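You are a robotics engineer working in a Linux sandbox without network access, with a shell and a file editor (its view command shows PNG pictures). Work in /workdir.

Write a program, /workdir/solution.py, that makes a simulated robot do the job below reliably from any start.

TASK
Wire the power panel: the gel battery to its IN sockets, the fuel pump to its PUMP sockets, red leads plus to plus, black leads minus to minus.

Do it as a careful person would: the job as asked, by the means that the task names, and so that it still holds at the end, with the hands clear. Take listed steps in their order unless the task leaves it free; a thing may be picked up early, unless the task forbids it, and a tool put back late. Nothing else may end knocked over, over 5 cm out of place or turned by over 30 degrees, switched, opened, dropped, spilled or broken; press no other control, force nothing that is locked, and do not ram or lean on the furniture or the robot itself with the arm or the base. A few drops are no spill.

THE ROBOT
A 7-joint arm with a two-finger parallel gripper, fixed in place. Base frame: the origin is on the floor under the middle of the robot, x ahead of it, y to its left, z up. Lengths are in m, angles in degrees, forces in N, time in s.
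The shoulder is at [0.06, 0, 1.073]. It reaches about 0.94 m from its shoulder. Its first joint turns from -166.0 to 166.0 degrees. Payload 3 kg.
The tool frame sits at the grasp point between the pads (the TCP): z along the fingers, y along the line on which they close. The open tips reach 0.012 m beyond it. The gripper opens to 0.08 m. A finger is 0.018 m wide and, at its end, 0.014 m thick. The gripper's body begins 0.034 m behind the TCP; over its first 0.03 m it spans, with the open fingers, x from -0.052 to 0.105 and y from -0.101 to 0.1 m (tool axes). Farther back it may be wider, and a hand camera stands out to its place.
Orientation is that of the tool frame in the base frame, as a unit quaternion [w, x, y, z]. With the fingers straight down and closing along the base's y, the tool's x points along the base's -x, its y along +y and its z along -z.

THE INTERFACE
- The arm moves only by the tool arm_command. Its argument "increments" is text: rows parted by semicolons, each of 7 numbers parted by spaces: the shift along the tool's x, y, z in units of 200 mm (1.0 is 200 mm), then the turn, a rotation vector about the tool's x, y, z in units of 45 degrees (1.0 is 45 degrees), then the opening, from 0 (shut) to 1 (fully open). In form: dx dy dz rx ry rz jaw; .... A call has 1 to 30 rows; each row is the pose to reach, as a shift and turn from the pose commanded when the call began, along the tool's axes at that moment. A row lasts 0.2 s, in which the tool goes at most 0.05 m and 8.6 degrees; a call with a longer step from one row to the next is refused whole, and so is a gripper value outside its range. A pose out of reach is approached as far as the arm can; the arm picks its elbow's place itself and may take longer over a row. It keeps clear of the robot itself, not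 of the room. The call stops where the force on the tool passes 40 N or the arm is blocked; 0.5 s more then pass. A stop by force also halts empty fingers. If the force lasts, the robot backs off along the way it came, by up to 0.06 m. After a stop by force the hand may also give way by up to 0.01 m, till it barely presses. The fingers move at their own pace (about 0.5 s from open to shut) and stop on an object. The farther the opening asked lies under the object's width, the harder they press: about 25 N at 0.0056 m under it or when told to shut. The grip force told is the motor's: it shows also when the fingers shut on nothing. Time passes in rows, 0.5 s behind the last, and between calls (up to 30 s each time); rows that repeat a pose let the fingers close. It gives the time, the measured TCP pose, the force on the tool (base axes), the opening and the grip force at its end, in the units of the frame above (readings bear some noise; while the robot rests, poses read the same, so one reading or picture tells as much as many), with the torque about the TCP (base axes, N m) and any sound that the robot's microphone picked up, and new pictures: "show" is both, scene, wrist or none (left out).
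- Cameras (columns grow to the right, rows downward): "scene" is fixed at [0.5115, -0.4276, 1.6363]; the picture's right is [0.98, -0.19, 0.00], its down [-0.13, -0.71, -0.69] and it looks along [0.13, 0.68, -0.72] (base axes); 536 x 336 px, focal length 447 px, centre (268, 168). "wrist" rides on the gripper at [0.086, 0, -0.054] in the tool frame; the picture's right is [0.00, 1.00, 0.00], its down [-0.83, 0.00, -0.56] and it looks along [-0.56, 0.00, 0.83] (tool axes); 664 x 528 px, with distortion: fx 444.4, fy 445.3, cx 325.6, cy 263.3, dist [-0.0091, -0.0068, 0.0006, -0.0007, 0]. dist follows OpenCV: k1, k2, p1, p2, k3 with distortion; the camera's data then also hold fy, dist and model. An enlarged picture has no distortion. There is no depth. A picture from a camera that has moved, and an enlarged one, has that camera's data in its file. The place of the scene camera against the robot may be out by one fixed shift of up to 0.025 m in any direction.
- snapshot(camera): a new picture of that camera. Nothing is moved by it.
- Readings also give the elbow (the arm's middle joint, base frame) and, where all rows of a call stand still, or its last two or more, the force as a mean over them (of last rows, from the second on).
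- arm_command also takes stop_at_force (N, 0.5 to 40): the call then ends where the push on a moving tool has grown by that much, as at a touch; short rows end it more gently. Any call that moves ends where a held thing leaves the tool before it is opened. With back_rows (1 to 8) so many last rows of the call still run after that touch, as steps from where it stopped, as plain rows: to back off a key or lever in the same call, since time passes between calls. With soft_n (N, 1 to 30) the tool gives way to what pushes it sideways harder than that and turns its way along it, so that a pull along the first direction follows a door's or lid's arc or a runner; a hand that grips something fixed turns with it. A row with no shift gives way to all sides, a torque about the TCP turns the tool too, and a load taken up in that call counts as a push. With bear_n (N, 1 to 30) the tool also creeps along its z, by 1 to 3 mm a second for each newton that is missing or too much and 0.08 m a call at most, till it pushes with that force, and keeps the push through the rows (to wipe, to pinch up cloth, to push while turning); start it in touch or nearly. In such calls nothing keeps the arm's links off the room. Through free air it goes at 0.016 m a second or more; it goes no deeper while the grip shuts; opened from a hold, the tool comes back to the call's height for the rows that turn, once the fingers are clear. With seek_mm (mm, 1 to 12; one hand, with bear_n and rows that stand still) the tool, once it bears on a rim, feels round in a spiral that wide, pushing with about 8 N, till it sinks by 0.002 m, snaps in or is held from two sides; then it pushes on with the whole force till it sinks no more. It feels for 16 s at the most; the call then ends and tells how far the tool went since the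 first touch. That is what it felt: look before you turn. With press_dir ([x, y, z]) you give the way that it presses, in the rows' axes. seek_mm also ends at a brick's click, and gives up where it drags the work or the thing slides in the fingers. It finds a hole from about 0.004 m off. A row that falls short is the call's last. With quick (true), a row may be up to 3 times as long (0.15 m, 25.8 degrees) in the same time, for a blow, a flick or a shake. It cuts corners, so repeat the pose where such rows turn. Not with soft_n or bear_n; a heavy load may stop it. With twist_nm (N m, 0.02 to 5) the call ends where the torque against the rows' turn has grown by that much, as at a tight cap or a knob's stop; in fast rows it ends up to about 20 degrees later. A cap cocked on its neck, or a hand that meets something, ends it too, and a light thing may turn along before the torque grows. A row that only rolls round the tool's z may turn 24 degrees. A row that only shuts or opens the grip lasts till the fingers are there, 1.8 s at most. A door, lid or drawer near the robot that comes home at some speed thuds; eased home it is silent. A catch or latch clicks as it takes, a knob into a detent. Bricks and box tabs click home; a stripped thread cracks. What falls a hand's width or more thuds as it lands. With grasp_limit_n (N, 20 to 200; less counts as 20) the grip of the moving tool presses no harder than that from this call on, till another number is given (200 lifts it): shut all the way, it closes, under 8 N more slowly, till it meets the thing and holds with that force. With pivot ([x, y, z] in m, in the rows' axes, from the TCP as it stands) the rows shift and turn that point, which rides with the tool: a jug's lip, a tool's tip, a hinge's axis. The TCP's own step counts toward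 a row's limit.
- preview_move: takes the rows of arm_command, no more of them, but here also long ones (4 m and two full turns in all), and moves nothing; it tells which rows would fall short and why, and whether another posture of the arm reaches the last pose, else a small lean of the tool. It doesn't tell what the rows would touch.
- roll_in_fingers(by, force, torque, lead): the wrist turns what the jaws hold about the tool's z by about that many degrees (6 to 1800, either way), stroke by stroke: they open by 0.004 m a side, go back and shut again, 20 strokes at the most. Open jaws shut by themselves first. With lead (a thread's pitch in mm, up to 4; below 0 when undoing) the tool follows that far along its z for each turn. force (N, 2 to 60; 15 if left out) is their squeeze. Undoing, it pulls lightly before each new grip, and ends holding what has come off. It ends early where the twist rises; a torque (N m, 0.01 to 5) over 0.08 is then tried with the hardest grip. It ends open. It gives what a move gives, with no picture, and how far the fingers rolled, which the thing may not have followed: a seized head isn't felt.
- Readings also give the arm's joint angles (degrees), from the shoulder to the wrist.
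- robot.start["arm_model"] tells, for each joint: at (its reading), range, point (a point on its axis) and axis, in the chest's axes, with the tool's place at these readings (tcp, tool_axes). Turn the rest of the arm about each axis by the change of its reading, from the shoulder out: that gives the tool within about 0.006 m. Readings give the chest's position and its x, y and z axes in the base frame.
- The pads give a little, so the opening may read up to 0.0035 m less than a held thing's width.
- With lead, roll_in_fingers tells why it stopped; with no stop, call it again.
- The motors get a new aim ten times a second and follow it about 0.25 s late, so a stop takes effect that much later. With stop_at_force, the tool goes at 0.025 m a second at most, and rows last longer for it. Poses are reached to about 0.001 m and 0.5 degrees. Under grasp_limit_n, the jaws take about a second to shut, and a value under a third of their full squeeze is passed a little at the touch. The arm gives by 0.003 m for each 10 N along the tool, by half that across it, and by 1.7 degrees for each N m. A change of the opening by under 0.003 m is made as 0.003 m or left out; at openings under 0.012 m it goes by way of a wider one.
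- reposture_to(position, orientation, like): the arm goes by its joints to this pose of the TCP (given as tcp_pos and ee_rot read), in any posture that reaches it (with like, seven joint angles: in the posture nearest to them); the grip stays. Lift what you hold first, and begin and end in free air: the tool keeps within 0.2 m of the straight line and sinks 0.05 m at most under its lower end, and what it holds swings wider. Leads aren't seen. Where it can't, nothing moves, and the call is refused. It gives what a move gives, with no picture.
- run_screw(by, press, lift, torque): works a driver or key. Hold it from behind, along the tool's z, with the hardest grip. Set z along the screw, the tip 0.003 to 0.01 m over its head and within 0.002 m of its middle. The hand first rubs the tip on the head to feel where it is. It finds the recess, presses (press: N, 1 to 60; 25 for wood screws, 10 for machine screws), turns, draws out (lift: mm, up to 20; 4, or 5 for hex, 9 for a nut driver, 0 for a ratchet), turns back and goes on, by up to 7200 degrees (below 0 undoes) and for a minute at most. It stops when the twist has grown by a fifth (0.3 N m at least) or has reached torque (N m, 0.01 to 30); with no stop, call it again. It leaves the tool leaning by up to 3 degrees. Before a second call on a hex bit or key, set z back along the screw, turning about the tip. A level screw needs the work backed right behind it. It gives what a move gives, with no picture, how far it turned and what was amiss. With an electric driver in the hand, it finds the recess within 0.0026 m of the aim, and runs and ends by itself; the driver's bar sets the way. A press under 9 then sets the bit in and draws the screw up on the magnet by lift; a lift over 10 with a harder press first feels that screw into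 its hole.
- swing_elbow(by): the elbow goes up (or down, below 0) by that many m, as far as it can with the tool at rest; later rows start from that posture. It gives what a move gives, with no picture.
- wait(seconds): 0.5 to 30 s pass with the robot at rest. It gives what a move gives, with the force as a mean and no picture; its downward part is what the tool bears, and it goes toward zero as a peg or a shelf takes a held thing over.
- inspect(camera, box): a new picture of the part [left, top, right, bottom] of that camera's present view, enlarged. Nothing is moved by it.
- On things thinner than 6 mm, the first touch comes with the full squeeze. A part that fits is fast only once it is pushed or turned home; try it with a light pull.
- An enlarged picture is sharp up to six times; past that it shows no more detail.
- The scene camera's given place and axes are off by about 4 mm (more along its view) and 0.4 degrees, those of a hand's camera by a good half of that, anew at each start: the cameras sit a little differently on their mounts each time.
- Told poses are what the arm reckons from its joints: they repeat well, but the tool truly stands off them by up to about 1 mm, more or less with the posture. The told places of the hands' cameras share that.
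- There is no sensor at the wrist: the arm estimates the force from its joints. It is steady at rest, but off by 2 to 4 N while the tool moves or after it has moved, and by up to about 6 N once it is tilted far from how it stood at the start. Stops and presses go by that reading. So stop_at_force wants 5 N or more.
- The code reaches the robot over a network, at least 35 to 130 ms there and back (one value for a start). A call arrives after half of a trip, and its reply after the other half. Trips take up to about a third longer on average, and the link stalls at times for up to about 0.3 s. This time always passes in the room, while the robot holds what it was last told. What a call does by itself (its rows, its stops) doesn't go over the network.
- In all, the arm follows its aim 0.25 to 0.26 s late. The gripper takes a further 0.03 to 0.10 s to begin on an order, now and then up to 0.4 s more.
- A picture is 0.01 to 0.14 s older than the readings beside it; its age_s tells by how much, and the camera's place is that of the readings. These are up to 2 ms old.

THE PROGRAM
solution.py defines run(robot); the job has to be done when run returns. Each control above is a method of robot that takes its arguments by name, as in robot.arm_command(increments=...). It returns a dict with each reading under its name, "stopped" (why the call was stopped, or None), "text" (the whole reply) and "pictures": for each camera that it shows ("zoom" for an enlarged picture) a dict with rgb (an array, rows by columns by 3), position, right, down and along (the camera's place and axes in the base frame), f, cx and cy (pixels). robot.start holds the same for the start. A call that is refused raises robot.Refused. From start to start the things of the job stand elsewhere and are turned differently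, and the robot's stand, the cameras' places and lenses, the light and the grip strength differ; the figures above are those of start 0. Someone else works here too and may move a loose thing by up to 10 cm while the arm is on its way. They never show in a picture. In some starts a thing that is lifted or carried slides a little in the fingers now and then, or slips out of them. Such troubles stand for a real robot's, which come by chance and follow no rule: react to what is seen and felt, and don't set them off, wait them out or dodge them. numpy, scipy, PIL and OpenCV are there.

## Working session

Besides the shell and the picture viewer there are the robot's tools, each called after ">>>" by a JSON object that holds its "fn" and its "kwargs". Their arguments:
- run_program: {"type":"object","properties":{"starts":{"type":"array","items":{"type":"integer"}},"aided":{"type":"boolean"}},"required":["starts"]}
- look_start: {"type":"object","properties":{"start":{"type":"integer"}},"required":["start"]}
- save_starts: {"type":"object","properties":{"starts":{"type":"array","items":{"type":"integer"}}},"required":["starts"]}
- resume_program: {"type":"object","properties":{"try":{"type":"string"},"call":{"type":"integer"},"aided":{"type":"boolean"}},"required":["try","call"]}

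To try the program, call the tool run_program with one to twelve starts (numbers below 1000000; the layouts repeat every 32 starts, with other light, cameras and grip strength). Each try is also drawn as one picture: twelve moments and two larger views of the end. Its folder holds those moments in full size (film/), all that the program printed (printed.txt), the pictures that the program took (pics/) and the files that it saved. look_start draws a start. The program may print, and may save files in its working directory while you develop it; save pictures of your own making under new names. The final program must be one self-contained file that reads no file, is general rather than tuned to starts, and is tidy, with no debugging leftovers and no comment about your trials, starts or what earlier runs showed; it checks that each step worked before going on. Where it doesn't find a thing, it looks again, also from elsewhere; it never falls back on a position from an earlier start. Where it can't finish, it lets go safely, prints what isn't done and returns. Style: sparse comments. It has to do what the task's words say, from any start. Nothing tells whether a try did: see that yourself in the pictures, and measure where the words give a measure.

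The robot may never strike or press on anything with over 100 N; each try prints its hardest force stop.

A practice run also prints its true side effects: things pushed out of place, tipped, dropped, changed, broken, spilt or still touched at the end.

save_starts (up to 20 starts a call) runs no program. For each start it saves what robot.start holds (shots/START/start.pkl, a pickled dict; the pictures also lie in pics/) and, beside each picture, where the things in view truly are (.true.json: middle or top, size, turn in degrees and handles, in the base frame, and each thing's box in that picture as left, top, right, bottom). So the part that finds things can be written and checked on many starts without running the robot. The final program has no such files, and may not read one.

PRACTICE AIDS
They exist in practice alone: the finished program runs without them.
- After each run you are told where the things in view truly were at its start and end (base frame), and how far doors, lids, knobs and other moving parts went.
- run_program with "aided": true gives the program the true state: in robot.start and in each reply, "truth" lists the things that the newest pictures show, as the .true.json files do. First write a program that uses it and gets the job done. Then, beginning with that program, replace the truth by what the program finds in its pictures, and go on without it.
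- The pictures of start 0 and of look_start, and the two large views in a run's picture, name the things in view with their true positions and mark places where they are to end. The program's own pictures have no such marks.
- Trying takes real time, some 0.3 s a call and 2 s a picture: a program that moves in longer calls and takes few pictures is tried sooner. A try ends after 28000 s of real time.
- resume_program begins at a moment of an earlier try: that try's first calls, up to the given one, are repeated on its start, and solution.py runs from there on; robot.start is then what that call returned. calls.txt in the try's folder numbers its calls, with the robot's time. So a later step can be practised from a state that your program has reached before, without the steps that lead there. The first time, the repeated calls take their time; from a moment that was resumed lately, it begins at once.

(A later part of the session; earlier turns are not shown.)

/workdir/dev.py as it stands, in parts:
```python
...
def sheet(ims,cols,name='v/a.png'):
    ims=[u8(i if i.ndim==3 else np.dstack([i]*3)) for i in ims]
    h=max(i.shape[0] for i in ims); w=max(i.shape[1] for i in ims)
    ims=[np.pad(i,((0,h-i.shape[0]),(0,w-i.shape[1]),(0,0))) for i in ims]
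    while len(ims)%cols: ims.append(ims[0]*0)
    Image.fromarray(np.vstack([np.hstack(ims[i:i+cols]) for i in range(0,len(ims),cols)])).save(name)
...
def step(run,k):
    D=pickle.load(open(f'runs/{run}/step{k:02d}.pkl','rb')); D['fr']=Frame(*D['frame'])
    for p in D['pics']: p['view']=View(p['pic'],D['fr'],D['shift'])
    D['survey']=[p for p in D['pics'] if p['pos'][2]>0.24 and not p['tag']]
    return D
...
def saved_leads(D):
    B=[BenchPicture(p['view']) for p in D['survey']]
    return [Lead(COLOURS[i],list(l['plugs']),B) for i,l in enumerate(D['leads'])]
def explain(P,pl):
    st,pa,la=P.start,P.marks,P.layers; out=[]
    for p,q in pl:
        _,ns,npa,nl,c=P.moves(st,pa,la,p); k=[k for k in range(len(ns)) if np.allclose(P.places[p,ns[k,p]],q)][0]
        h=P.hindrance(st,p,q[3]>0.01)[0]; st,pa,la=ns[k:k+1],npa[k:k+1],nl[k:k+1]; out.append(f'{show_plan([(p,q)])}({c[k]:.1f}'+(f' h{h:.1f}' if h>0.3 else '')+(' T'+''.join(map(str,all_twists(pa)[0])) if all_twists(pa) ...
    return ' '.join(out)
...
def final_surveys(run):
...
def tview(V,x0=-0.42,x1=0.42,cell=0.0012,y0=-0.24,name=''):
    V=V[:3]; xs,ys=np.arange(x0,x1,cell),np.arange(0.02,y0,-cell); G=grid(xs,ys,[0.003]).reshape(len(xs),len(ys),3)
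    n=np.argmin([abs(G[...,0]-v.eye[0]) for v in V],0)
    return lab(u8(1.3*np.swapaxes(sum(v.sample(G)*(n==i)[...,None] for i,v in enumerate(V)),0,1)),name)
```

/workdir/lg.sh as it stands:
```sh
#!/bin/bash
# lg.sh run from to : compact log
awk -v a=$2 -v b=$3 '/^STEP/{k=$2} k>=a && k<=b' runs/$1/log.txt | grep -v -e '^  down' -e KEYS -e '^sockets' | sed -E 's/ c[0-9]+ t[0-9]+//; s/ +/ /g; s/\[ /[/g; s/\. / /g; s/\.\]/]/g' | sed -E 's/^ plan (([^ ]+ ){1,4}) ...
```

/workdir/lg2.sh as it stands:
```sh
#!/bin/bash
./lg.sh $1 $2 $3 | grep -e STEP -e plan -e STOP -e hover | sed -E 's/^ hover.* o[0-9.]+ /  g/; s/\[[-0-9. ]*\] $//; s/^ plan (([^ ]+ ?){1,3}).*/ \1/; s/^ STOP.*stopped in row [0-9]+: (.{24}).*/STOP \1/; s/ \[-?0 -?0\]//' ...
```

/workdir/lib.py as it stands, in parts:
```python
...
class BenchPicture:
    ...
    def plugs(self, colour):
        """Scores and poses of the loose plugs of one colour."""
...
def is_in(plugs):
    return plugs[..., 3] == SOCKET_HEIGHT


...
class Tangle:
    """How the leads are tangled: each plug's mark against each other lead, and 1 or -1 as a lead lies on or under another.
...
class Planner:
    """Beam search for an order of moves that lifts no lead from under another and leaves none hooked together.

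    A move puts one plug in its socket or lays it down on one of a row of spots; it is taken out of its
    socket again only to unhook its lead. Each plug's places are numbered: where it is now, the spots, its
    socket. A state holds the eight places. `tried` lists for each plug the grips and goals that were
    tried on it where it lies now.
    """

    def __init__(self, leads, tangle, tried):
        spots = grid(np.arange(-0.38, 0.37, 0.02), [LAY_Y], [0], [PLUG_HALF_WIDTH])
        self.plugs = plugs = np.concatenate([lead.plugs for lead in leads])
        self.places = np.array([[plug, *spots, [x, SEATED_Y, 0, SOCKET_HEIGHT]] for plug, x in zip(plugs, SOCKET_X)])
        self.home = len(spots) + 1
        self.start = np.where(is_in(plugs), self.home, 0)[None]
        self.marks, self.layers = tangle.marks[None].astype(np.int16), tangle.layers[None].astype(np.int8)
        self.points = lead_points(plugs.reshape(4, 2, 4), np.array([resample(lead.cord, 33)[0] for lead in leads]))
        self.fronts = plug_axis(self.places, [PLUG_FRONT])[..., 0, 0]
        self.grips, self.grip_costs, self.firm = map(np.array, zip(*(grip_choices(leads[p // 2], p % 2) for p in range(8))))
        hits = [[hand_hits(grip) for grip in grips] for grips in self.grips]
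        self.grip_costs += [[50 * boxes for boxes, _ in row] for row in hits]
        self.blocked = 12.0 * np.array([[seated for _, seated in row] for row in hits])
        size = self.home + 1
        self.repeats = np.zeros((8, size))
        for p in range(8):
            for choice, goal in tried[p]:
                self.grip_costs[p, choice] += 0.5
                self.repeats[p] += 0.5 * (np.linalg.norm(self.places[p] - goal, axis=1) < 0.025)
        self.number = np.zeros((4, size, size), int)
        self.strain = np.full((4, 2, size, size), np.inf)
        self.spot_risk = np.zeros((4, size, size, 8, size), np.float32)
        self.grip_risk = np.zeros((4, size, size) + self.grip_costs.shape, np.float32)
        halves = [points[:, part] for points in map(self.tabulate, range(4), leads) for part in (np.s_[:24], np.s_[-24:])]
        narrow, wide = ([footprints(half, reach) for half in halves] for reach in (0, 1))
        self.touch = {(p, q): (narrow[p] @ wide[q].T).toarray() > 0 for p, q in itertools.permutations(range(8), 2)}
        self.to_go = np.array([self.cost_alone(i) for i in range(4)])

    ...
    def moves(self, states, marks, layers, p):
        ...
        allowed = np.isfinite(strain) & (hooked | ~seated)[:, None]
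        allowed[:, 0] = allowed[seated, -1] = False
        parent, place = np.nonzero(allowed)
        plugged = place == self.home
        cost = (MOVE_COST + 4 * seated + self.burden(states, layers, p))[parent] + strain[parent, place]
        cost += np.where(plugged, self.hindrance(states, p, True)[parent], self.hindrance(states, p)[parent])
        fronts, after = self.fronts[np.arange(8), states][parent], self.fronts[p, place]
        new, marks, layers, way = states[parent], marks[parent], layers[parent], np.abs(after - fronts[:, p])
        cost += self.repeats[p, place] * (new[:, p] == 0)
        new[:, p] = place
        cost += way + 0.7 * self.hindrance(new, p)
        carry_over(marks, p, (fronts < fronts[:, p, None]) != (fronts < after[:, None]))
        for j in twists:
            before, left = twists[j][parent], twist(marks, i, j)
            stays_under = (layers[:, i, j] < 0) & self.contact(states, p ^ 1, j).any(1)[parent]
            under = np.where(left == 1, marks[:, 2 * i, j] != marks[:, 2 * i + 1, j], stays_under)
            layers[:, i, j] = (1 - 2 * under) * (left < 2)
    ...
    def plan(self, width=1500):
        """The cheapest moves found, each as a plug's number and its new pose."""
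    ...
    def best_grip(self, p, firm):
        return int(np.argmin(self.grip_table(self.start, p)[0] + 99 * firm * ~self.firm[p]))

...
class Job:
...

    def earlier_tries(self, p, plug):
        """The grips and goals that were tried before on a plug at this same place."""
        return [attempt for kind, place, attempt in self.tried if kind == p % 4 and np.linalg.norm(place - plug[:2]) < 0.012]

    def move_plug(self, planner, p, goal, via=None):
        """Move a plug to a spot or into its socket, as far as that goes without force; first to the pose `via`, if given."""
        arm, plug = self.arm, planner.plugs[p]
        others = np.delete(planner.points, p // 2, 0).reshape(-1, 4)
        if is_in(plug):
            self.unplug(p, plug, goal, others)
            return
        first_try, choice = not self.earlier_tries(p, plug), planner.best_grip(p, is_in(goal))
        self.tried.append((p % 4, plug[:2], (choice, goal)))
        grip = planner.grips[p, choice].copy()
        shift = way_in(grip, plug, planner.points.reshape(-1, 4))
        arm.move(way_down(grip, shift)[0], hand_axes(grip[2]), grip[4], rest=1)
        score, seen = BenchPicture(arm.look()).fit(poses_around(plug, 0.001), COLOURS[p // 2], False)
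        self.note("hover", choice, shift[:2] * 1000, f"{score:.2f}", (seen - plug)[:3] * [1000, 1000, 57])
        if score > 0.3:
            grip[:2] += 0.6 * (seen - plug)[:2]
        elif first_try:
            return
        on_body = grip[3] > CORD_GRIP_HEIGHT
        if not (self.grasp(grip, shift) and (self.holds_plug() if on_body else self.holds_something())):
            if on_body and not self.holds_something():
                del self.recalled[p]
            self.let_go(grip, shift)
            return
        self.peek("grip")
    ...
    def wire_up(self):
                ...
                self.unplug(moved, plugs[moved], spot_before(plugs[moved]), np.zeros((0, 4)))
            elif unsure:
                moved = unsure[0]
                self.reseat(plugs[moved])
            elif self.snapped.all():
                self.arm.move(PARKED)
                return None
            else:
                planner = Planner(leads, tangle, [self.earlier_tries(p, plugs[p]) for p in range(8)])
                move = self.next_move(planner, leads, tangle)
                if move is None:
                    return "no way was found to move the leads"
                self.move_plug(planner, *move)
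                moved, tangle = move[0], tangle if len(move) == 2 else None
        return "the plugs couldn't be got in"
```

>>> {"fn": "run_program", "kwargs": {"starts": [80000,80001,80002,80003,80004,80005,80006,80007,80008,80009]}}

```text
start 80000: the program ran to its end; ended at 545 s after 287 calls; force stops 0; side effects: none; picture: runs/039_start80000/film.png
truly, at the start (base frame, m): red lead middle [0.329, 0.375, 0.822]; red plug middle [0.369, 0.465, 0.826], turned -63.0 degrees; red plug middle [0.425, 0.354, 0.826], turned -63.0 degrees; black lead middle [0.492, 0.216, 0.824]; black plug middle [0.497, 0.314, 0.826], turned -42.0 degrees; black plug middle [0.59, 0.232, 0.826], turned -42.0 degrees; red lead middle [0.573, 0.175, 0.822]; red plug middle [0.586, 0.273, 0.826], turned -46.0 degrees; red plug middle [0.672, 0.183, 0.826], turned -46.0 degrees; black lead middle [0.747, -0.057, 0.822]; black plug middle [0.755, 0.041, 0.826], turned -43.0 degrees; black plug middle [0.845, -0.044, 0.826], turned -43.0 degrees
truly, at the end (base frame, m): red lead middle [0.497, 0.335, 0.861]; red plug middle [0.508, 0.433, 0.868], turned -45.0 degrees; red plug middle [0.596, 0.344, 0.868], turned -45.0 degrees; black lead middle [0.523, 0.31, 0.858]; black plug middle [0.532, 0.409, 0.868], turned -45.0 degrees; black plug middle [0.62, 0.32, 0.868], turned -45.0 degrees; red lead middle [0.727, 0.109, 0.86]; red plug middle [0.73, 0.21, 0.868], turned -45.0 degrees; red plug middle [0.826, 0.114, 0.868], turned -45.0 degrees; black lead middle [0.746, 0.084, 0.861]; black plug middle [0.755, 0.186, 0.868], turned -45.0 degrees; black plug middle [0.85, 0.091, 0.868], turned -45.0 degrees
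truly, parts that move: bench scale tare button slides from 0 (shut) to 2 (open) mm: -0 at the start, -0 to -0 on the way, -0 at the end
Done: the battery is wired to IN and the fuel pump to PUMP.

start 80001: the program ran to its end; ended at 617 s after 330 calls; force stops 0; side effects: none; picture: runs/039_start80001/film.png
truly, at the start (base frame, m): red lead middle [0.252, 0.368, 0.822]; red plug middle [0.299, 0.455, 0.826], turned -67.0 degrees; red plug middle [0.347, 0.34, 0.826], turned -67.0 degrees; black lead middle [0.518, 0.148, 0.822]; black plug middle [0.526, 0.246, 0.826], turned -43.0 degrees; black plug middle [0.616, 0.161, 0.826], turned -43.0 degrees; red lead middle [0.534, 0.077, 0.822]; red plug middle [0.536, 0.176, 0.826], turned -40.0 degrees; red plug middle [0.631, 0.097, 0.826], turned -40.0 degrees; black lead middle [0.79, -0.042, 0.822]; black plug middle [0.758, 0.052, 0.826], turned -20.0 degrees; black plug middle [0.874, 0.009, 0.826], turned -20.0 degrees
truly, at the end (base frame, m): red lead middle [0.427, 0.335, 0.861]; red plug middle [0.437, 0.433, 0.868], turned -45.0 degrees; red plug middle [0.525, 0.344, 0.868], turned -45.0 degrees; black lead middle [0.451, 0.311, 0.859]; black plug middle [0.461, 0.409, 0.868], turned -45.0 degrees; black plug middle [0.549, 0.32, 0.868], turned -45.0 degrees; red lead middle [0.654, 0.109, 0.859]; red plug middle [0.66, 0.21, 0.868], turned -45.0 degrees; red plug middle [0.755, 0.114, 0.868], turned -45.0 degrees; black lead middle [0.678, 0.084, 0.862]; black plug middle [0.684, 0.186, 0.868], turned -45.0 degrees; black plug middle [0.779, 0.09, 0.868], turned -45.0 degrees
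truly, parts that move: bench scale tare button slides from 0 (shut) to 2 (open) mm: -0 at the start, -0 to -0 on the way, -0 at the end
Done: the battery is wired to IN and the fuel pump to PUMP.

start 80002: the program ran to its end; ended at 413 s after 222 calls; force stops 0; side effects: none; picture: runs/039_start80002/film.png
truly, at the start (base frame, m): red lead middle [0.35, 0.422, 0.822]; red plug middle [0.403, 0.505, 0.826], turned -71.0 degrees; red plug middle [0.443, 0.388, 0.826], turned -71.0 degrees; black lead middle [0.506, 0.299, 0.822]; black plug middle [0.526, 0.396, 0.826], turned -50.0 degrees; black plug middle [0.605, 0.3, 0.826], turned -50.0 degrees; red lead middle [0.624, 0.163, 0.822]; red plug middle [0.645, 0.26, 0.826], turned -52.0 degrees; red plug middle [0.722, 0.163, 0.826], turned -52.0 degrees; black lead middle [0.793, 0.035, 0.822]; black plug middle [0.782, 0.133, 0.826], turned -33.0 degrees; black plug middle [0.887, 0.066, 0.826], turned -33.0 degrees
truly, at the end (base frame, m): red lead middle [0.497, 0.405, 0.862]; red plug middle [0.508, 0.503, 0.868], turned -45.0 degrees; red plug middle [0.596, 0.415, 0.868], turned -45.0 degrees; black lead middle [0.522, 0.381, 0.86]; black plug middle [0.532, 0.479, 0.868], turned -45.0 degrees; black plug middle [0.62, 0.391, 0.868], turned -45.0 degrees; red lead middle [0.722, 0.179, 0.86]; red plug middle [0.73, 0.281, 0.868], turned -45.0 degrees; red plug middle [0.826, 0.185, 0.868], turned -45.0 degrees; black lead middle [0.751, 0.156, 0.86]; black plug middle [0.754, 0.257, 0.868], turned -45.0 degrees; black plug middle [0.85, 0.161, 0.868], turned -45.0 degrees
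truly, parts that move: bench scale tare button slides from 0 (shut) to 2 (open) mm: -0 at the start, -0 to -0 on the way, -0 at the end
Done: the battery is wired to IN and the fuel pump to PUMP.

start 80003: the program ran to its end; ended at 443 s after 230 calls; force stops 0; side effects: none; picture: runs/039_start80003/film.png
truly, at the start (base frame, m): red lead middle [0.221, 0.359, 0.819]; red plug middle [0.216, 0.458, 0.826], turned -36.0 degrees; red plug middle [0.316, 0.385, 0.826], turned -36.0 degrees; black lead middle [0.477, 0.183, 0.823]; black plug middle [0.494, 0.28, 0.826], turned -49.0 degrees; black plug middle [0.575, 0.186, 0.826], turned -48.0 degrees; red lead middle [0.512, 0.149, 0.824]; red plug middle [0.517, 0.248, 0.826], turned -41.0 degrees; red plug middle [0.61, 0.165, 0.826], turned -42.0 degrees; black lead middle [0.651, -0.005, 0.822]; black plug middle [0.607, 0.083, 0.826], turned -12.0 degrees; black plug middle [0.728, 0.056, 0.826], turned -12.0 degrees
truly, at the end (base frame, m): red lead middle [0.391, 0.37, 0.86]; red plug middle [0.401, 0.468, 0.868], turned -45.0 degrees; red plug middle [0.49, 0.38, 0.868], turned -45.0 degrees; black lead middle [0.421, 0.34, 0.844]; black plug middle [0.425, 0.444, 0.868], turned -45.0 degrees; black plug middle [0.514, 0.356, 0.868], turned -45.0 degrees; red lead middle [0.606, 0.168, 0.86]; red plug middle [0.624, 0.246, 0.868], turned -45.0 degrees; red plug middle [0.72, 0.15, 0.868], turned -46.0 degrees; black lead middle [0.643, 0.121, 0.86]; black plug middle [0.648, 0.222, 0.868], turned -45.0 degrees; black plug middle [0.744, 0.126, 0.868], turned -45.0 degrees
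truly, parts that move: bench scale tare button slides from 0 (shut) to 2 (open) mm: -0 at the start, -0 to -0 on the way, -0 at the end; rear belt pulley turns from 0 (shut) to 360 (open) degrees: 1.9 at the start, 1.9 to 1.9 on the way, 1.9 at the end
Done: the battery is wired to IN and the fuel pump to PUMP.

start 80004: the program ran to its end; ended at 392 s after 223 calls; force stops 0; side effects: none; picture: runs/039_start80004/film.png
truly, at the start (base frame, m): red lead middle [0.351, 0.321, 0.821]; red plug middle [0.33, 0.417, 0.826], turned -27.0 degrees; red plug middle [0.441, 0.361, 0.826], turned -27.0 degrees; black lead middle [0.491, 0.251, 0.822]; black plug middle [0.498, 0.349, 0.826], turned -43.0 degrees; black plug middle [0.589, 0.265, 0.826], turned -43.0 degrees; red lead middle [0.607, 0.101, 0.822]; red plug middle [0.644, 0.192, 0.826], turned -61.0 degrees; red plug middle [0.704, 0.084, 0.826], turned -61.0 degrees; black lead middle [0.76, -0.038, 0.822]; black plug middle [0.8, 0.052, 0.826], turned -63.0 degrees; black plug middle [0.857, -0.058, 0.826], turned -62.0 degrees
truly, at the end (base frame, m): red lead middle [0.497, 0.335, 0.861]; red plug middle [0.507, 0.433, 0.868], turned -45.0 degrees; red plug middle [0.596, 0.345, 0.868], turned -45.0 degrees; black lead middle [0.522, 0.311, 0.859]; black plug middle [0.532, 0.409, 0.868], turned -45.0 degrees; black plug middle [0.62, 0.32, 0.868], turned -45.0 degrees; red lead middle [0.723, 0.108, 0.86]; red plug middle [0.73, 0.21, 0.868], turned -45.0 degrees; red plug middle [0.826, 0.115, 0.868], turned -44.0 degrees; black lead middle [0.751, 0.086, 0.86]; black plug middle [0.754, 0.186, 0.868], turned -45.0 degrees; black plug middle [0.85, 0.091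, 0.868], turned -45.0 degrees
truly, parts that move: bench scale tare button slides from 0 (shut) to 2 (open) mm: -0 at the start, -0 to -0 on the way, -0 at the end
Done: the battery is wired to IN and the fuel pump to PUMP.

start 80005: the program ran to its end; ended at 469 s after 258 calls; force stops 0; side effects: none; picture: runs/039_start80005/film.png
truly, at the start (base frame, m): red lead middle [0.281, 0.456, 0.822]; red plug middle [0.299, 0.553, 0.826], turned -49.0 degrees; red plug middle [0.38, 0.459, 0.826], turned -49.0 degrees; black lead middle [0.395, 0.298, 0.822]; black plug middle [0.398, 0.397, 0.826], turned -41.0 degrees; black plug middle [0.492, 0.316, 0.826], turned -41.0 degrees; red lead middle [0.436, 0.272, 0.824]; red plug middle [0.457, 0.369, 0.826], turned -52.0 degrees; red plug middle [0.534, 0.271, 0.826], turned -52.0 degrees; black lead middle [0.543, 0.104, 0.819]; black plug middle [0.574, 0.198, 0.826], turned -57.0 degrees; black plug middle [0.642, 0.094, 0.826], turned -57.0 degrees
truly, at the end (base frame, m): red lead middle [0.392, 0.443, 0.859]; red plug middle [0.401, 0.539, 0.868], turned -45.0 degrees; red plug middle [0.49, 0.451, 0.868], turned -45.0 degrees; black lead middle [0.416, 0.413, 0.86]; black plug middle [0.425, 0.515, 0.868], turned -45.0 degrees; black plug middle [0.514, 0.427, 0.868], turned -45.0 degrees; red lead middle [0.619, 0.215, 0.859]; red plug middle [0.624, 0.316, 0.868], turned -45.0 degrees; red plug middle [0.72, 0.221, 0.868], turned -45.0 degrees; black lead middle [0.643, 0.191, 0.862]; black plug middle [0.648, 0.292, 0.868], turned -45.0 degrees; black plug middle [0.744, 0.197, 0.868], turned -45.0 degrees
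truly, parts that move: bench scale tare button slides from 0 (shut) to 2 (open) mm: -0 at the start, -0 to -0 on the way, -0 at the end
Done: the battery is wired to IN and the fuel pump to PUMP.

start 80006: the program ran to its end; ended at 466 s after 254 calls; force stops 0; side effects: none; picture: runs/039_start80006/film.png
truly, at the start (base frame, m): red lead middle [0.341, 0.463, 0.822]; red plug middle [0.375, 0.556, 0.826], turned -59.0 degrees; red plug middle [0.439, 0.449, 0.826], turned -59.0 degrees; black lead middle [0.491, 0.276, 0.822]; black plug middle [0.524, 0.371, 0.826], turned -60.0 degrees; black plug middle [0.591, 0.258, 0.826], turned -61.0 degrees; red lead middle [0.608, 0.233, 0.824]; red plug middle [0.618, 0.318, 0.826], turned -49.0 degrees; red plug middle [0.712, 0.258, 0.826], turned -45.0 degrees; black lead middle [0.663, 0.156, 0.822]; black plug middle [0.667, 0.256, 0.826], turned -41.0 degrees; black plug middle [0.759, 0.173, 0.826], turned -41.0 degrees
truly, at the end (base frame, m): red lead middle [0.462, 0.44, 0.861]; red plug middle [0.472, 0.539, 0.868], turned -45.0 degrees; red plug middle [0.561, 0.45, 0.868], turned -45.0 degrees; black lead middle [0.486, 0.417, 0.859]; black plug middle [0.496, 0.515, 0.868], turned -45.0 degrees; black plug middle [0.585, 0.426, 0.868], turned -45.0 degrees; red lead middle [0.693, 0.213, 0.858]; red plug middle [0.695, 0.316, 0.868], turned -45.0 degrees; red plug middle [0.791, 0.221, 0.868], turned -45.0 degrees; black lead middle [0.717, 0.186, 0.861]; black plug middle [0.719, 0.292, 0.868], turned -45.0 degrees; black plug middle [0.815, 0.197, 0.868], turned -45.0 degrees
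truly, parts that move: bench scale tare button slides from 0 (shut) to 2 (open) mm: -0 at the start, -0 to -0 on the way, -0 at the end
Done: the battery is wired to IN and the fuel pump to PUMP.

start 80007: the program ran to its end; ended at 414 s after 225 calls; force stops 0; side effects: none; picture: runs/039_start80007/film.png
truly, at the start (base frame, m): red lead middle [0.398, 0.402, 0.823]; red plug middle [0.424, 0.499, 0.826], turned -51.0 degrees; red plug middle [0.493, 0.402, 0.826], turned -50.0 degrees; black lead middle [0.474, 0.352, 0.822]; black plug middle [0.461, 0.452, 0.826], turned -30.0 degrees; black plug middle [0.562, 0.385, 0.826], turned -27.0 degrees; red lead middle [0.608, 0.219, 0.822]; red plug middle [0.601, 0.318, 0.826], turned -35.0 degrees; red plug middle [0.703, 0.248, 0.826], turned -35.0 degrees; black lead middle [0.654, 0.087, 0.821]; black plug middle [0.694, 0.177, 0.826], turned -63.0 degrees; black plug middle [0.75, 0.066, 0.826], turned -63.0 degrees
truly, at the end (base frame, m): red lead middle [0.463, 0.443, 0.856]; red plug middle [0.472, 0.539, 0.868], turned -45.0 degrees; red plug middle [0.561, 0.45, 0.868], turned -45.0 degrees; black lead middle [0.486, 0.417, 0.86]; black plug middle [0.496, 0.515, 0.868], turned -45.0 degrees; black plug middle [0.585, 0.426, 0.868], turned -45.0 degrees; red lead middle [0.69, 0.215, 0.859]; red plug middle [0.695, 0.316, 0.868], turned -45.0 degrees; red plug middle [0.791, 0.221, 0.868], turned -45.0 degrees; black lead middle [0.716, 0.188, 0.861]; black plug middle [0.719, 0.292, 0.868], turned -45.0 degrees; black plug middle [0.815, 0.197, 0.868], turned -45.0 degrees
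truly, parts that move: bench scale tare button slides from 0 (shut) to 2 (open) mm: -0 at the start, -0 to -0 on the way, -0 at the end
Done: the battery is wired to IN and the fuel pump to PUMP.

start 80008: the program ran to its end; ended at 1002 s after 544 calls; force stops 0; side effects: none; picture: runs/039_start80008/film.png
truly, at the start (base frame, m): red lead middle [0.396, 0.27, 0.823]; red plug middle [0.408, 0.368, 0.826], turned -46.0 degrees; red plug middle [0.494, 0.279, 0.826], turned -46.0 degrees; black lead middle [0.456, 0.255, 0.822]; black plug middle [0.49, 0.347, 0.826], turned -59.0 degrees; black plug middle [0.554, 0.241, 0.826], turned -59.0 degrees; red lead middle [0.598, 0.16, 0.822]; red plug middle [0.618, 0.257, 0.826], turned -50.0 degrees; red plug middle [0.697, 0.161, 0.826], turned -50.0 degrees; black lead middle [0.769, -0.015, 0.822]; black plug middle [0.778, 0.083, 0.826], turned -44.0 degrees; black plug middle [0.868, -0.003, 0.826], turned -44.0 degrees; front foam wheel middle [0.349, 0.805, 0.85], turned -12.0 degrees; pinion gear middle [0.47, 0.738, 0.824], turned -45.0 degrees
truly, at the end (base frame, m): red lead middle [0.495, 0.339, 0.859]; red plug middle [0.508, 0.433, 0.868], turned -45.0 degrees; red plug middle [0.596, 0.344, 0.868], turned -44.0 degrees; black lead middle [0.521, 0.307, 0.859]; black plug middle [0.532, 0.409, 0.868], turned -45.0 degrees; black plug middle [0.62, 0.32, 0.868], turned -45.0 degrees; red lead middle [0.725, 0.109, 0.859]; red plug middle [0.73, 0.21, 0.868], turned -45.0 degrees; red plug middle [0.826, 0.115, 0.868], turned -45.0 degrees; black lead middle [0.749, 0.085, 0.861]; black plug middle [0.754, 0.186, 0.868], turned -45.0 degrees; black plug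 middle [0.85, 0.09, 0.868], turned -45.0 degrees
truly, parts that move: bench scale tare button slides from 0 (shut) to 2 (open) mm: -0 at the start, -0 to -0 on the way, -0 at the end
Done: the battery is wired to IN and the fuel pump to PUMP.

start 80009: the program ran to its end; ended at 411 s after 227 calls; force stops 0; side effects: none; picture: runs/039_start80009/film.png
truly, at the start (base frame, m): red lead middle [0.228, 0.336, 0.818]; red plug middle [0.246, 0.433, 0.826], turned -49.0 degrees; red plug middle [0.327, 0.339, 0.826], turned -49.0 degrees; black lead middle [0.379, 0.27, 0.822]; black plug middle [0.381, 0.369, 0.826], turned -41.0 degrees; black plug middle [0.476, 0.288, 0.826], turned -40.0 degrees; red lead middle [0.532, 0.154, 0.822]; red plug middle [0.53, 0.253, 0.826], turned -38.0 degrees; red plug middle [0.628, 0.177, 0.826], turned -38.0 degrees; black lead middle [0.753, -0.022, 0.822]; black plug middle [0.706, 0.065, 0.826], turned -11.0 degrees; black plug middle [0.828, 0.042, 0.826], turned -11.0 degrees
truly, at the end (base frame, m): red lead middle [0.391, 0.37, 0.861]; red plug middle [0.402, 0.468, 0.868], turned -45.0 degrees; red plug middle [0.49, 0.38, 0.868], turned -45.0 degrees; black lead middle [0.416, 0.346, 0.859]; black plug middle [0.426, 0.444, 0.868], turned -45.0 degrees; black plug middle [0.514, 0.356, 0.868], turned -45.0 degrees; red lead middle [0.619, 0.144, 0.861]; red plug middle [0.624, 0.245, 0.868], turned -45.0 degrees; red plug middle [0.72, 0.15, 0.868], turned -45.0 degrees; black lead middle [0.643, 0.12, 0.859]; black plug middle [0.648, 0.221, 0.868], turned -45.0 degrees; black plug middle [0.744, 0.126, 0.868], turned -45.0 degrees
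truly, parts that move: bench scale tare button slides from 0 (shut) to 2 (open) mm: -0 at the start, -0 to -0 on the way, -0 at the end
Done: the battery is wired to IN and the fuel pump to PUMP.
```

```bash
cd /workdir && cat > t21.py <<'E'
from dev import *
fr,S=final_surveys('039_start80008'); print(len(S),[len(s) for s in S])
sheet([tview(s,x0=-0.42,x1=0.2,cell=0.0016,y0=-0.21,name=str(k)) for k,s in enumerate(S) if len(s)>=3][:36],4)
E
python3 t21.py; ./lg2.sh 038_start7176 0 41 | cut -c1-150
```

```text
32 [3, 3, 3, 3, 3, 3, 3, 3, 3, 3, 3, 3, 3, 3, 3, 3, 3, 3, 3, 3, 3, 3, 3, 3, 3, 3, 3, 3, 3, 3, 3, 3]

0 -245,-122,-1 -121,-122,-1 | -171,-78,-8 -51,-107,-11 | -18,-51,-5 106,-63,-6 | 219,-61,0 343,-58,1 T100000 0/1 r0L! r0R@-8 b1L! g0 0.77 
1 in -122,-119,-24 | -171,-77,-8 -51,-107,-11 | -18,-51,-6 106,-63,-5 | 220,-60,0 343,-58,1 T100000 0/1 r0R@-8 r2L@2 r2R@16 g0 0.78 STOP 46 [-128.4 -1
2 in -107,-116,-36 | -171,-77,-8 -51,-107,-11 | -18,-51,-5 106,-63,-6 | 220,-61,-0 343,-58,1 T100000 0/1 r0R@-8 r2R@14 r2L! g0 0.78 STOP 63 [-98.8 -10
3 in -85,-84,-30 | -171,-77,-8 -51,-107,-10 | -18,-51,-6 106,-62,-6 | 219,-60,0 342,-58,1 T100000 0/1 r2L@2 r2R@16 r2L! g0 0.78 
4 in -85,-84,-30 | -170,-78,-8 -51,-108,-11 | 23,-62,-6 107,-65,14 | 220,-61,0 343,-58,1 T100000 0/1 r0R@-8 r2R@16 r2L! g0 0.78 
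5 in -79,-59,-20 | -171,-77,-8 -51,-107,-11 | 23,-61,-6 107,-64,14 | 220,-61,0 343,-58,1 T100000 0/1 r0R@-8 b1L! r0R! g0 0.78 
6 in -77,-60,-21 | -171,-78,-8 -51,-107,-11 | 22,-61,-6 107,-64,13 | 220,-61,-0 343,-58,1 T100000 0/1 r0R@-8 b1L! r0R! g2 0.77 
7 in -77,-60,-21 | -171,-78,-8 -51,-107,-11 | 22,-61,-6 107,-64,14 | 220,-60,0 343,-58,1 T100000 0/1 r0R@-8 b1L! r0R! g4 0.77 
8 in -79,-58,-19 | -171,-77,-8 -52,-107,-13 | 22,-61,-6 107,-64,14 | 220,-61,-0 343,-58,1 T100000 0/1 r0R@-8 b1L! r0R! g8 0.76 
9 in -77,-58,-19 | -170,-77,-8 -51,-107,-11 | 23,-61,-6 107,-64,14 | 220,-61,0 343,-58,0 T100000 0/1 r0R@-8 b1L! r0R! g1 0.77 
10 in -77,-59,-21 | -171,-78,-8 -51,-107,-11 | 22,-61,-6 107,-64,14 | 219,-61,0 343,-58,1 T100000 0/1 r0R@-8 b1L! r0R! g3 0.77 
11 in -78,-59,-20 | -171,-78,-8 -51,-107,-11 | 23,-61,-6 107,-65,14 | 220,-60,-0 343,-58,1 T100000 0/1 r2R@16 r2L! b3R@28 g0 0.78 
12 in -78,-59,-20 | -171,-78,-8 -51,-107,-11 | 24,-60,13 160,-59,1 | 219,-61,0 343,-58,1 T100000 0/1 b3R@28 b3L! r2L! g0 0.64 
13 in -77,-58,-20 | -171,-77,-8 -52,-106,-13 | 24,-59,14 161,-60,1 | 218,-63,-16 281,-61,12 T100000 0/1 b3R@36 r2L! b3R@28 g0 0.62 STOP 252 [282.8 -75
14 in -78,-58,-20 | -171,-77,-7 -51,-107,-11 | 24,-59,13 161,-60,2 | 218,-63,-19 282,-61,16 T100000 0/1 b3L! b3R! r0R! g0 0.65 STOP 271 [128.1 -45.9 5
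15 in -78,-59,-20 | -171,-78,-8 -51,-107,-11 | 24,-60,14 160,-60,2 | 136,-29,-7 279,-58,-22 T100001 0/1 3/2 b3R! b3L! r0R@-12 g2 0.67 STOP 287 [268 -6
16 in -78,-59,-20 | -170,-77,-8 -51,-107,-10 | 24,-59,13 160,-59,2 | 137,-28,0 273,-47,-10 T100001 0/1 3/2 g0 0.62 
17 in -78,-58,-20 | -171,-78,-8 -51,-107,-11 | 24,-59,14 160,-60,2 | 136,-29,4 in T100001 0/1 3/2 g0 0.63 
18 in -77,-59,-19 | -172,-78,-14 -51,-107,-11 | 24,-59,14 158,-60,6 | in in T100001 0/1 3/2 g0 0.77 STOP 346 [-134.5 -89.6 85.6] [0.2 0.5 -1.7] o0.0 s
19 in -78,-59,-20 | -171,-78,-8 -51,-107,-11 | -138,-72,26 87,-74,-53 | in in T110100 0/1 0/2 2/1 r0L@-26 r0R@-22 r0L@-32 
20 -258,-62,3 -78,-59,-29 | -171,-78,-8 -51,-107,-11 | -138,-72,26 87,-74,-52 | in in T110100 0/1 0/2 2/1 r0R@-22 r2L@4 r0R@-8 g5 0.77 
21 -260,-67,-24 -218,-56,20 | -172,-78,-14 -51,-107,-11 | -156,-65,-14 20,-94,-55 | in in T000100 0/1 2/0 2/1 r2L@-8 r0L@-32 r0R@-24 g23 0.77 
22 -222,-94,17 -97,-125,63 | -175,-75,-6 -49,-106,-8 | -142,-86,44 -12,-105,-19 | in in T110100 0/1 2/0 2/1 r2R@2 r2L@-6 r2R@8 g0 0.77 
23 -222,-94,18 -125,-85,39 | -174,-74,-7 -50,-106,-8 | -142,-86,44 22,-61,8 | in in T110100 0/1 2/0 2/1 r2L@-6 r2R@8 r2L@4 g20 0.67 STOP the force on 
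24 -218,-96,29 -45,-87,2 | -173,-72,4 -49,-105,-3 | -60,-62,0 18,-63,-15 | in in T010100 0/1 2/0 2/1 r2R@8 r2L@4 r0R@-6 g0 0.77 
25 -218,-96,30 -48,-80,177 | -174,-73,-1 -49,-106,-9 | -60,-62,0 81,-60,-3 | in in T010100 0/1 1/2 2/0 b1R@0 b1R@-12 r2L@4 g1 0.47 STOP the force on t
26 -177,-97,54 -50,-62,56 | -169,-69,34 3,-91,11 | -24,-59,29 81,-62,8 | in in T100300 1/0 2/0 g0 0.60 
27 -176,-98,51 -36,-41,37 | -169,-69,28 8,-91,-177 | -13,-50,17 81,-62,8 | in in T100300 1/0 2/0 g10 0.70 
28 -177,-101,93 1,-84,33 | in 12,-64,-41 | -15,-51,15 80,-62,8 | in in T010100 0/1 2/0 2/1 g22 0.39 
29 -175,-87,27 -15,-51,15 | in -100,-62,2 | -30,-61,17 80,-62,2 | in in T110000 0/1 2/0 g0 0.67 
30 -137,-85,-169 -35,-77,32 | in in | -15,-51,15 80,-62,3 | in in T100000 0/1 0/2 g0 0.77 
31 -100,-77,57 36,-62,54 | in in | 65,-70,38 241,-62,7 | in in T100001 0/1 2/0 3/2 r0L@-14 r0R@0 r2L! g17 [-7.1 -59.6] 0.32 
32 -127,-62,-22 -100,-77,57 | in in | 4,-80,-1 193,-84,-34 | in in T000001 1/0 2/3 r2L! r0R@0 r0R! g0 0.75 
33 -107,-55,56 49,-15,81 | in in | in 187,-91,-14 | in in T100001 1/0 2/0 2/3 r0R@0 r0L@-16 r2R! g23 [-49.5 0.5] 0.00 
34 -106,-55,56 49,-15,81 | in in | in 187,-91,-15 | in in T100001 1/0 2/0 2/3 r0R@0 r0L@-16 r2R! g23 [-49.5 0.8] 0.00 
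35 -51,-58,35 21,-39,117 | in in | in 188,-89,-3 | in in T000001 2/0 3/2 r2R! r0R@2 r0L@-16 g4 [15.8 -46.9] 0.74 
36 -51,-57,35 21,-39,117 | in in | in in | in in T000001 2/0 2/3 r0L@-14 r0R! r0L! g14 [26.8 0.8] 0.76 
37 -132,-62,-11 4,-43,14 | in in | in in | in in T100003 1/0 r0R! r0L! cost g0 0.78 
38 -142,-68,-70 in | in in | in in | in in T200003 r0L@-24 r0L! cost g23 0.23 
39 -141,-68,-69 in | in in | in in | in in T200003 r0L@-24 r0L! cost g20 0.54 
40 -232,-62,-5 in | in in | in in | in in T100003 0/1 r0L! cost g0 0.76 
41 in in | in in | in in | in in T100003 0/1 
```

View /workdir/v/a.png

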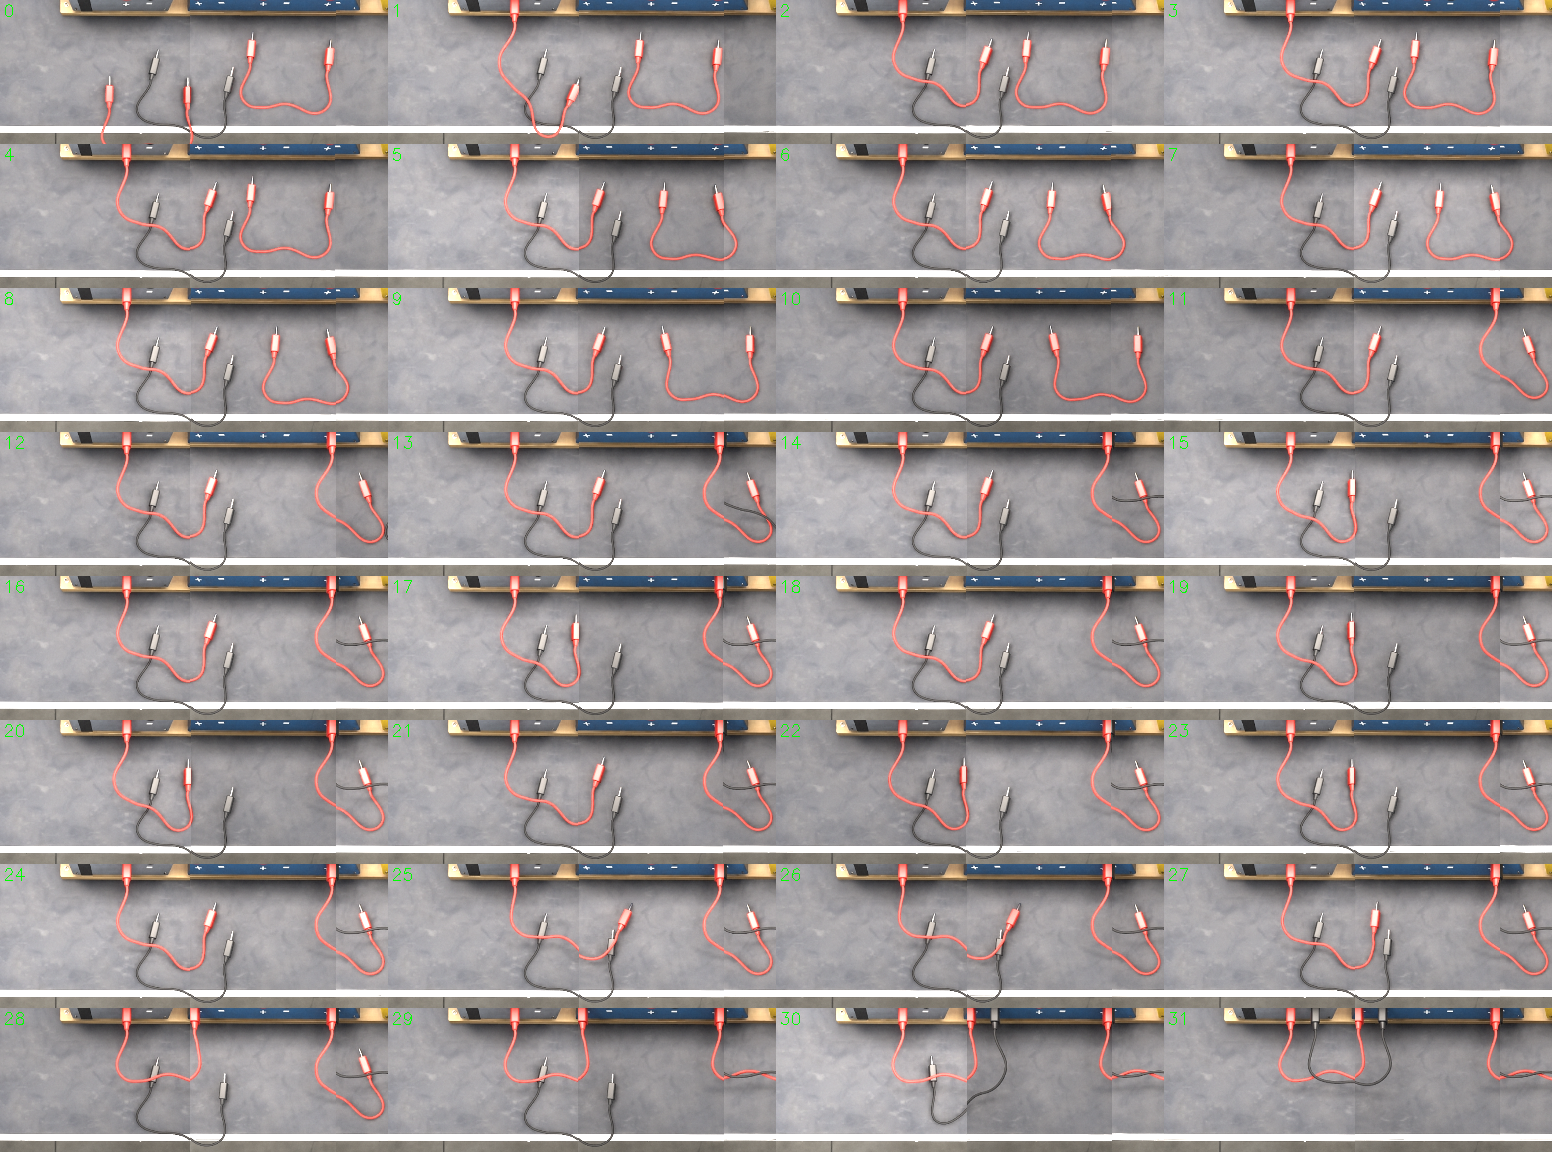

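```bash
cd /workdir && python3 - <<'E'
def edit(f,pairs):
    s=open(f).read()
    for a,b in pairs:
        assert s.count(a)==1,a
        s=s.replace(a,b)
    open(f,'w').write(s)
edit('src/g_plan.py',[('''    socket. A state holds the eight places. `tried` lists for each plug the grips and goals that were
    tried on it where it lies now.
''','''    socket. A state holds the eight places. `tried` lists the earlier moves, so that one which didn't
    help isn't made again: the plug's number, where it and its partner lay, the grip and the goal.
'''),
('''        self.repeats = np.zeros((8, size))
        for p in range(8):
            for choice, goal in tried[p]:
                self.grip_costs[p, choice] += 0.5
                self.repeats[p] += 0.5 * (np.linalg.norm(self.places[p] - goal, axis=1) < 0.025)
''','''        self.repeats, self.tried_here = np.zeros((8, size)), np.zeros(8, bool)
        for number, ends, choice, goal in tried:
            for p in (number, number ^ 4):
                own, partner = np.linalg.norm((plugs[[p, p ^ 1]] - ends)[:, :2], axis=1) < [0.012, 0.02]
                self.tried_here[p] |= own
                self.grip_costs[p, choice] += 0.5 * own
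                self.repeats[p] += (0.5 if is_in(goal) else 1.5) * partner * (np.linalg.norm(self.places[p] - goal, axis=1) < 0.025)
'''),
("cost += self.repeats[p, place] * (new[:, p] == 0)","cost += self.repeats[p, place] * (new[:, p ^ 1] == self.start[0, p ^ 1])")])
edit('src/n_job.py',[('''    def earlier_tries(self, p, plug):
        """The grips and goals that were tried before on a plug at this same place."""
        return [attempt for kind, place, attempt in self.tried if kind == p % 4 and np.linalg.norm(place - plug[:2]) < 0.012]

''',''),
('''        first_try, choice = not self.earlier_tries(p, plug), planner.best_grip(p, is_in(goal))
        self.tried.append((p % 4, plug[:2], (choice, goal)))
''','''        choice = planner.best_grip(p, is_in(goal))
        self.tried.append((p, planner.plugs[[p, p ^ 1]], choice, goal))
'''),
("elif first_try:","elif not planner.tried_here[p]:"),
("Planner(leads, tangle, [self.earlier_tries(p, plugs[p]) for p in range(8)])","Planner(leads, tangle, self.tried)")])
E
sed -i 's/\[\[\]\]\*8/[]/' scr.py; ./mk.sh; awk 'length>132' lib.py; cat > t24.py <<'E'
from dev import *
tried=[]
r='038_start7176'
for k in (5,6,7,8):
    D=step(r,k); L=saved_leads(D); P=Planner(L,Tangle(L),tried); pl=P.plan(); p,g=pl[0]
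    print(k,explain(P,pl)[:150],round(P.cost,1)); tried.append((p,P.plugs[[p,p^1]],P.best_grip(p,is_in(g)),g))
E
python3 t24.py
```

```text
5 r0R@-8(0.9) b1L!(3.2 h0.4) r0R!(0.9) b1R!(1.2) r2R@16(0.8) r2L!(1.1) b3R@28(1.3) b3L!(1.1) b3R!(0.7) r2R!(4.9 h2.7) 15.9
6 r0R@-8(2.4) b1L!(3.2 h0.5) r0R!(0.9) b1R!(1.2) r2R@16(0.8) r2L!(1.1) b3R!(2.4) b3L!(0.8) r2R!(4.9 h2.7) 17.7
7 r2R@16(0.8) r2L!(1.1) b3R@28(1.3) b3L!(1.1) b3R!(0.7) r0R!(0.8) r2R!(4.9 h2.7) b1R!(1.2) b1L!(7.0 h4.8) 18.8
8 r2L@2(0.7) r2R@16(0.8) r2L!(1.1) b3R!(2.4) b3L!(0.8) r0R!(0.8) r2R!(4.9 h2.7) b1R!(1.2) b1L!(7.0 h4.8) 19.7
```

```bash
cd /workdir && ls && md5sum solution.py final_039.py && diff -r src src_039; cat final.sh; cat mk.sh
```

```text
S0.npy
base0.py
cam0.py
cand.py
dev.py
devrun.py
e1.py
e2.py
e3.py
e4.py
e5.py
exp1.py
exp2.py
fb.py
final.sh
final_014.py
final_025.py
final_039.py
held.pkl
hole.pkl
lg.sh
lg2.sh
lib.py
mk.sh
mont.py
old_job.py
pics
res.py
runs
scr.py
seat.pkl
sheet.py
shifts.npy
shots
slip.py
solution.py
src
src_009
src_010b
src_011b
src_013
src_019
src_026
src_037
src_039
start0
state.pkl
t0.py
t1.py
t10.py
t11.py
t12.py
t13.py
t14.py
t15.py
t16.py
t17.py
t18.py
t19.py
t2.py
t20.py
t21.py
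t22.py
t23.py
t24.py
t3.py
t4.py
t5.py
t6.py
t7.py
t8.py
t9.py
t_cross.py
t_lead.py
t_plan.py
t_plug.py
t_seat.py
v
x.py
616403963f0f3d718fa0881182a6b8b7  solution.py
616403963f0f3d718fa0881182a6b8b7  final_039.py
diff -r src/g_plan.py src_039/g_plan.py
132,133c132,133
<     socket. A state holds the eight places. `tried` lists the earlier moves, so that one which didn't
<     help isn't made again: the plug's number, where it and its partner lay, the grip and the goal.
---
>     socket. A state holds the eight places. `tried` lists for each plug the grips and goals that were
>     tried on it where it lies now.
150,156c150,154
<         self.repeats, self.tried_here = np.zeros((8, size)), np.zeros(8, bool)
<         for number, ends, choice, goal in tried:
<             for p in (number, number ^ 4):
<                 own, partner = np.linalg.norm((plugs[[p, p ^ 1]] - ends)[:, :2], axis=1) < [0.012, 0.02]
<                 self.tried_here[p] |= own
<                 self.grip_costs[p, choice] += 0.5 * own
<                 self.repeats[p] += (0.5 if is_in(goal) else 1.5) * partner * (np.linalg.norm(self.places[p] - goal, axis=1) < 0.025)
---
>         self.repeats = np.zeros((8, size))
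>         for p in range(8):
>             for choice, goal in tried[p]:
>                 self.grip_costs[p, choice] += 0.5
>                 self.repeats[p] += 0.5 * (np.linalg.norm(self.places[p] - goal, axis=1) < 0.025)
254c252
<         cost += self.repeats[p, place] * (new[:, p ^ 1] == self.start[0, p ^ 1])
---
>         cost += self.repeats[p, place] * (new[:, p] == 0)
diff -r src/n_job.py src_039/n_job.py
234a235,238
>     def earlier_tries(self, p, plug):
>         """The grips and goals that were tried before on a plug at this same place."""
>         return [attempt for kind, place, attempt in self.tried if kind == p % 4 and np.linalg.norm(place - plug[:2]) < 0.012]
> 
242,243c246,247
<         choice = planner.best_grip(p, is_in(goal))
<         self.tried.append((p, planner.plugs[[p, p ^ 1]], choice, goal))
---
>         first_try, choice = not self.earlier_tries(p, plug), planner.best_grip(p, is_in(goal))
>         self.tried.append((p % 4, plug[:2], (choice, goal)))
251c255
<         elif not planner.tried_here[p]:
---
>         elif first_try:
324c328
<                 planner = Planner(leads, tangle, self.tried)
---
>                 planner = Planner(leads, tangle, [self.earlier_tries(p, plugs[p]) for p in range(8)])
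#!/bin/bash
# build the final program (no development hooks) as $1
cd /workdir; python3 - "$1" <<'P'
import glob,re,sys
parts=[open(f).read().strip('\n') for f in sorted(glob.glob('src/[a-z]_*.py'))]
s='\n\n\n'.join(parts)+'\n'
s=''.join(l for l in s.splitlines(True) if not re.match(r'\s*self\.(note|peek|seen|planned)\(',l))
compile(s,'x','exec'); open(sys.argv[1],'w').write(s)
P
#!/bin/bash
cd /workdir; cat src/[a-x]_*.py > lib.py
```

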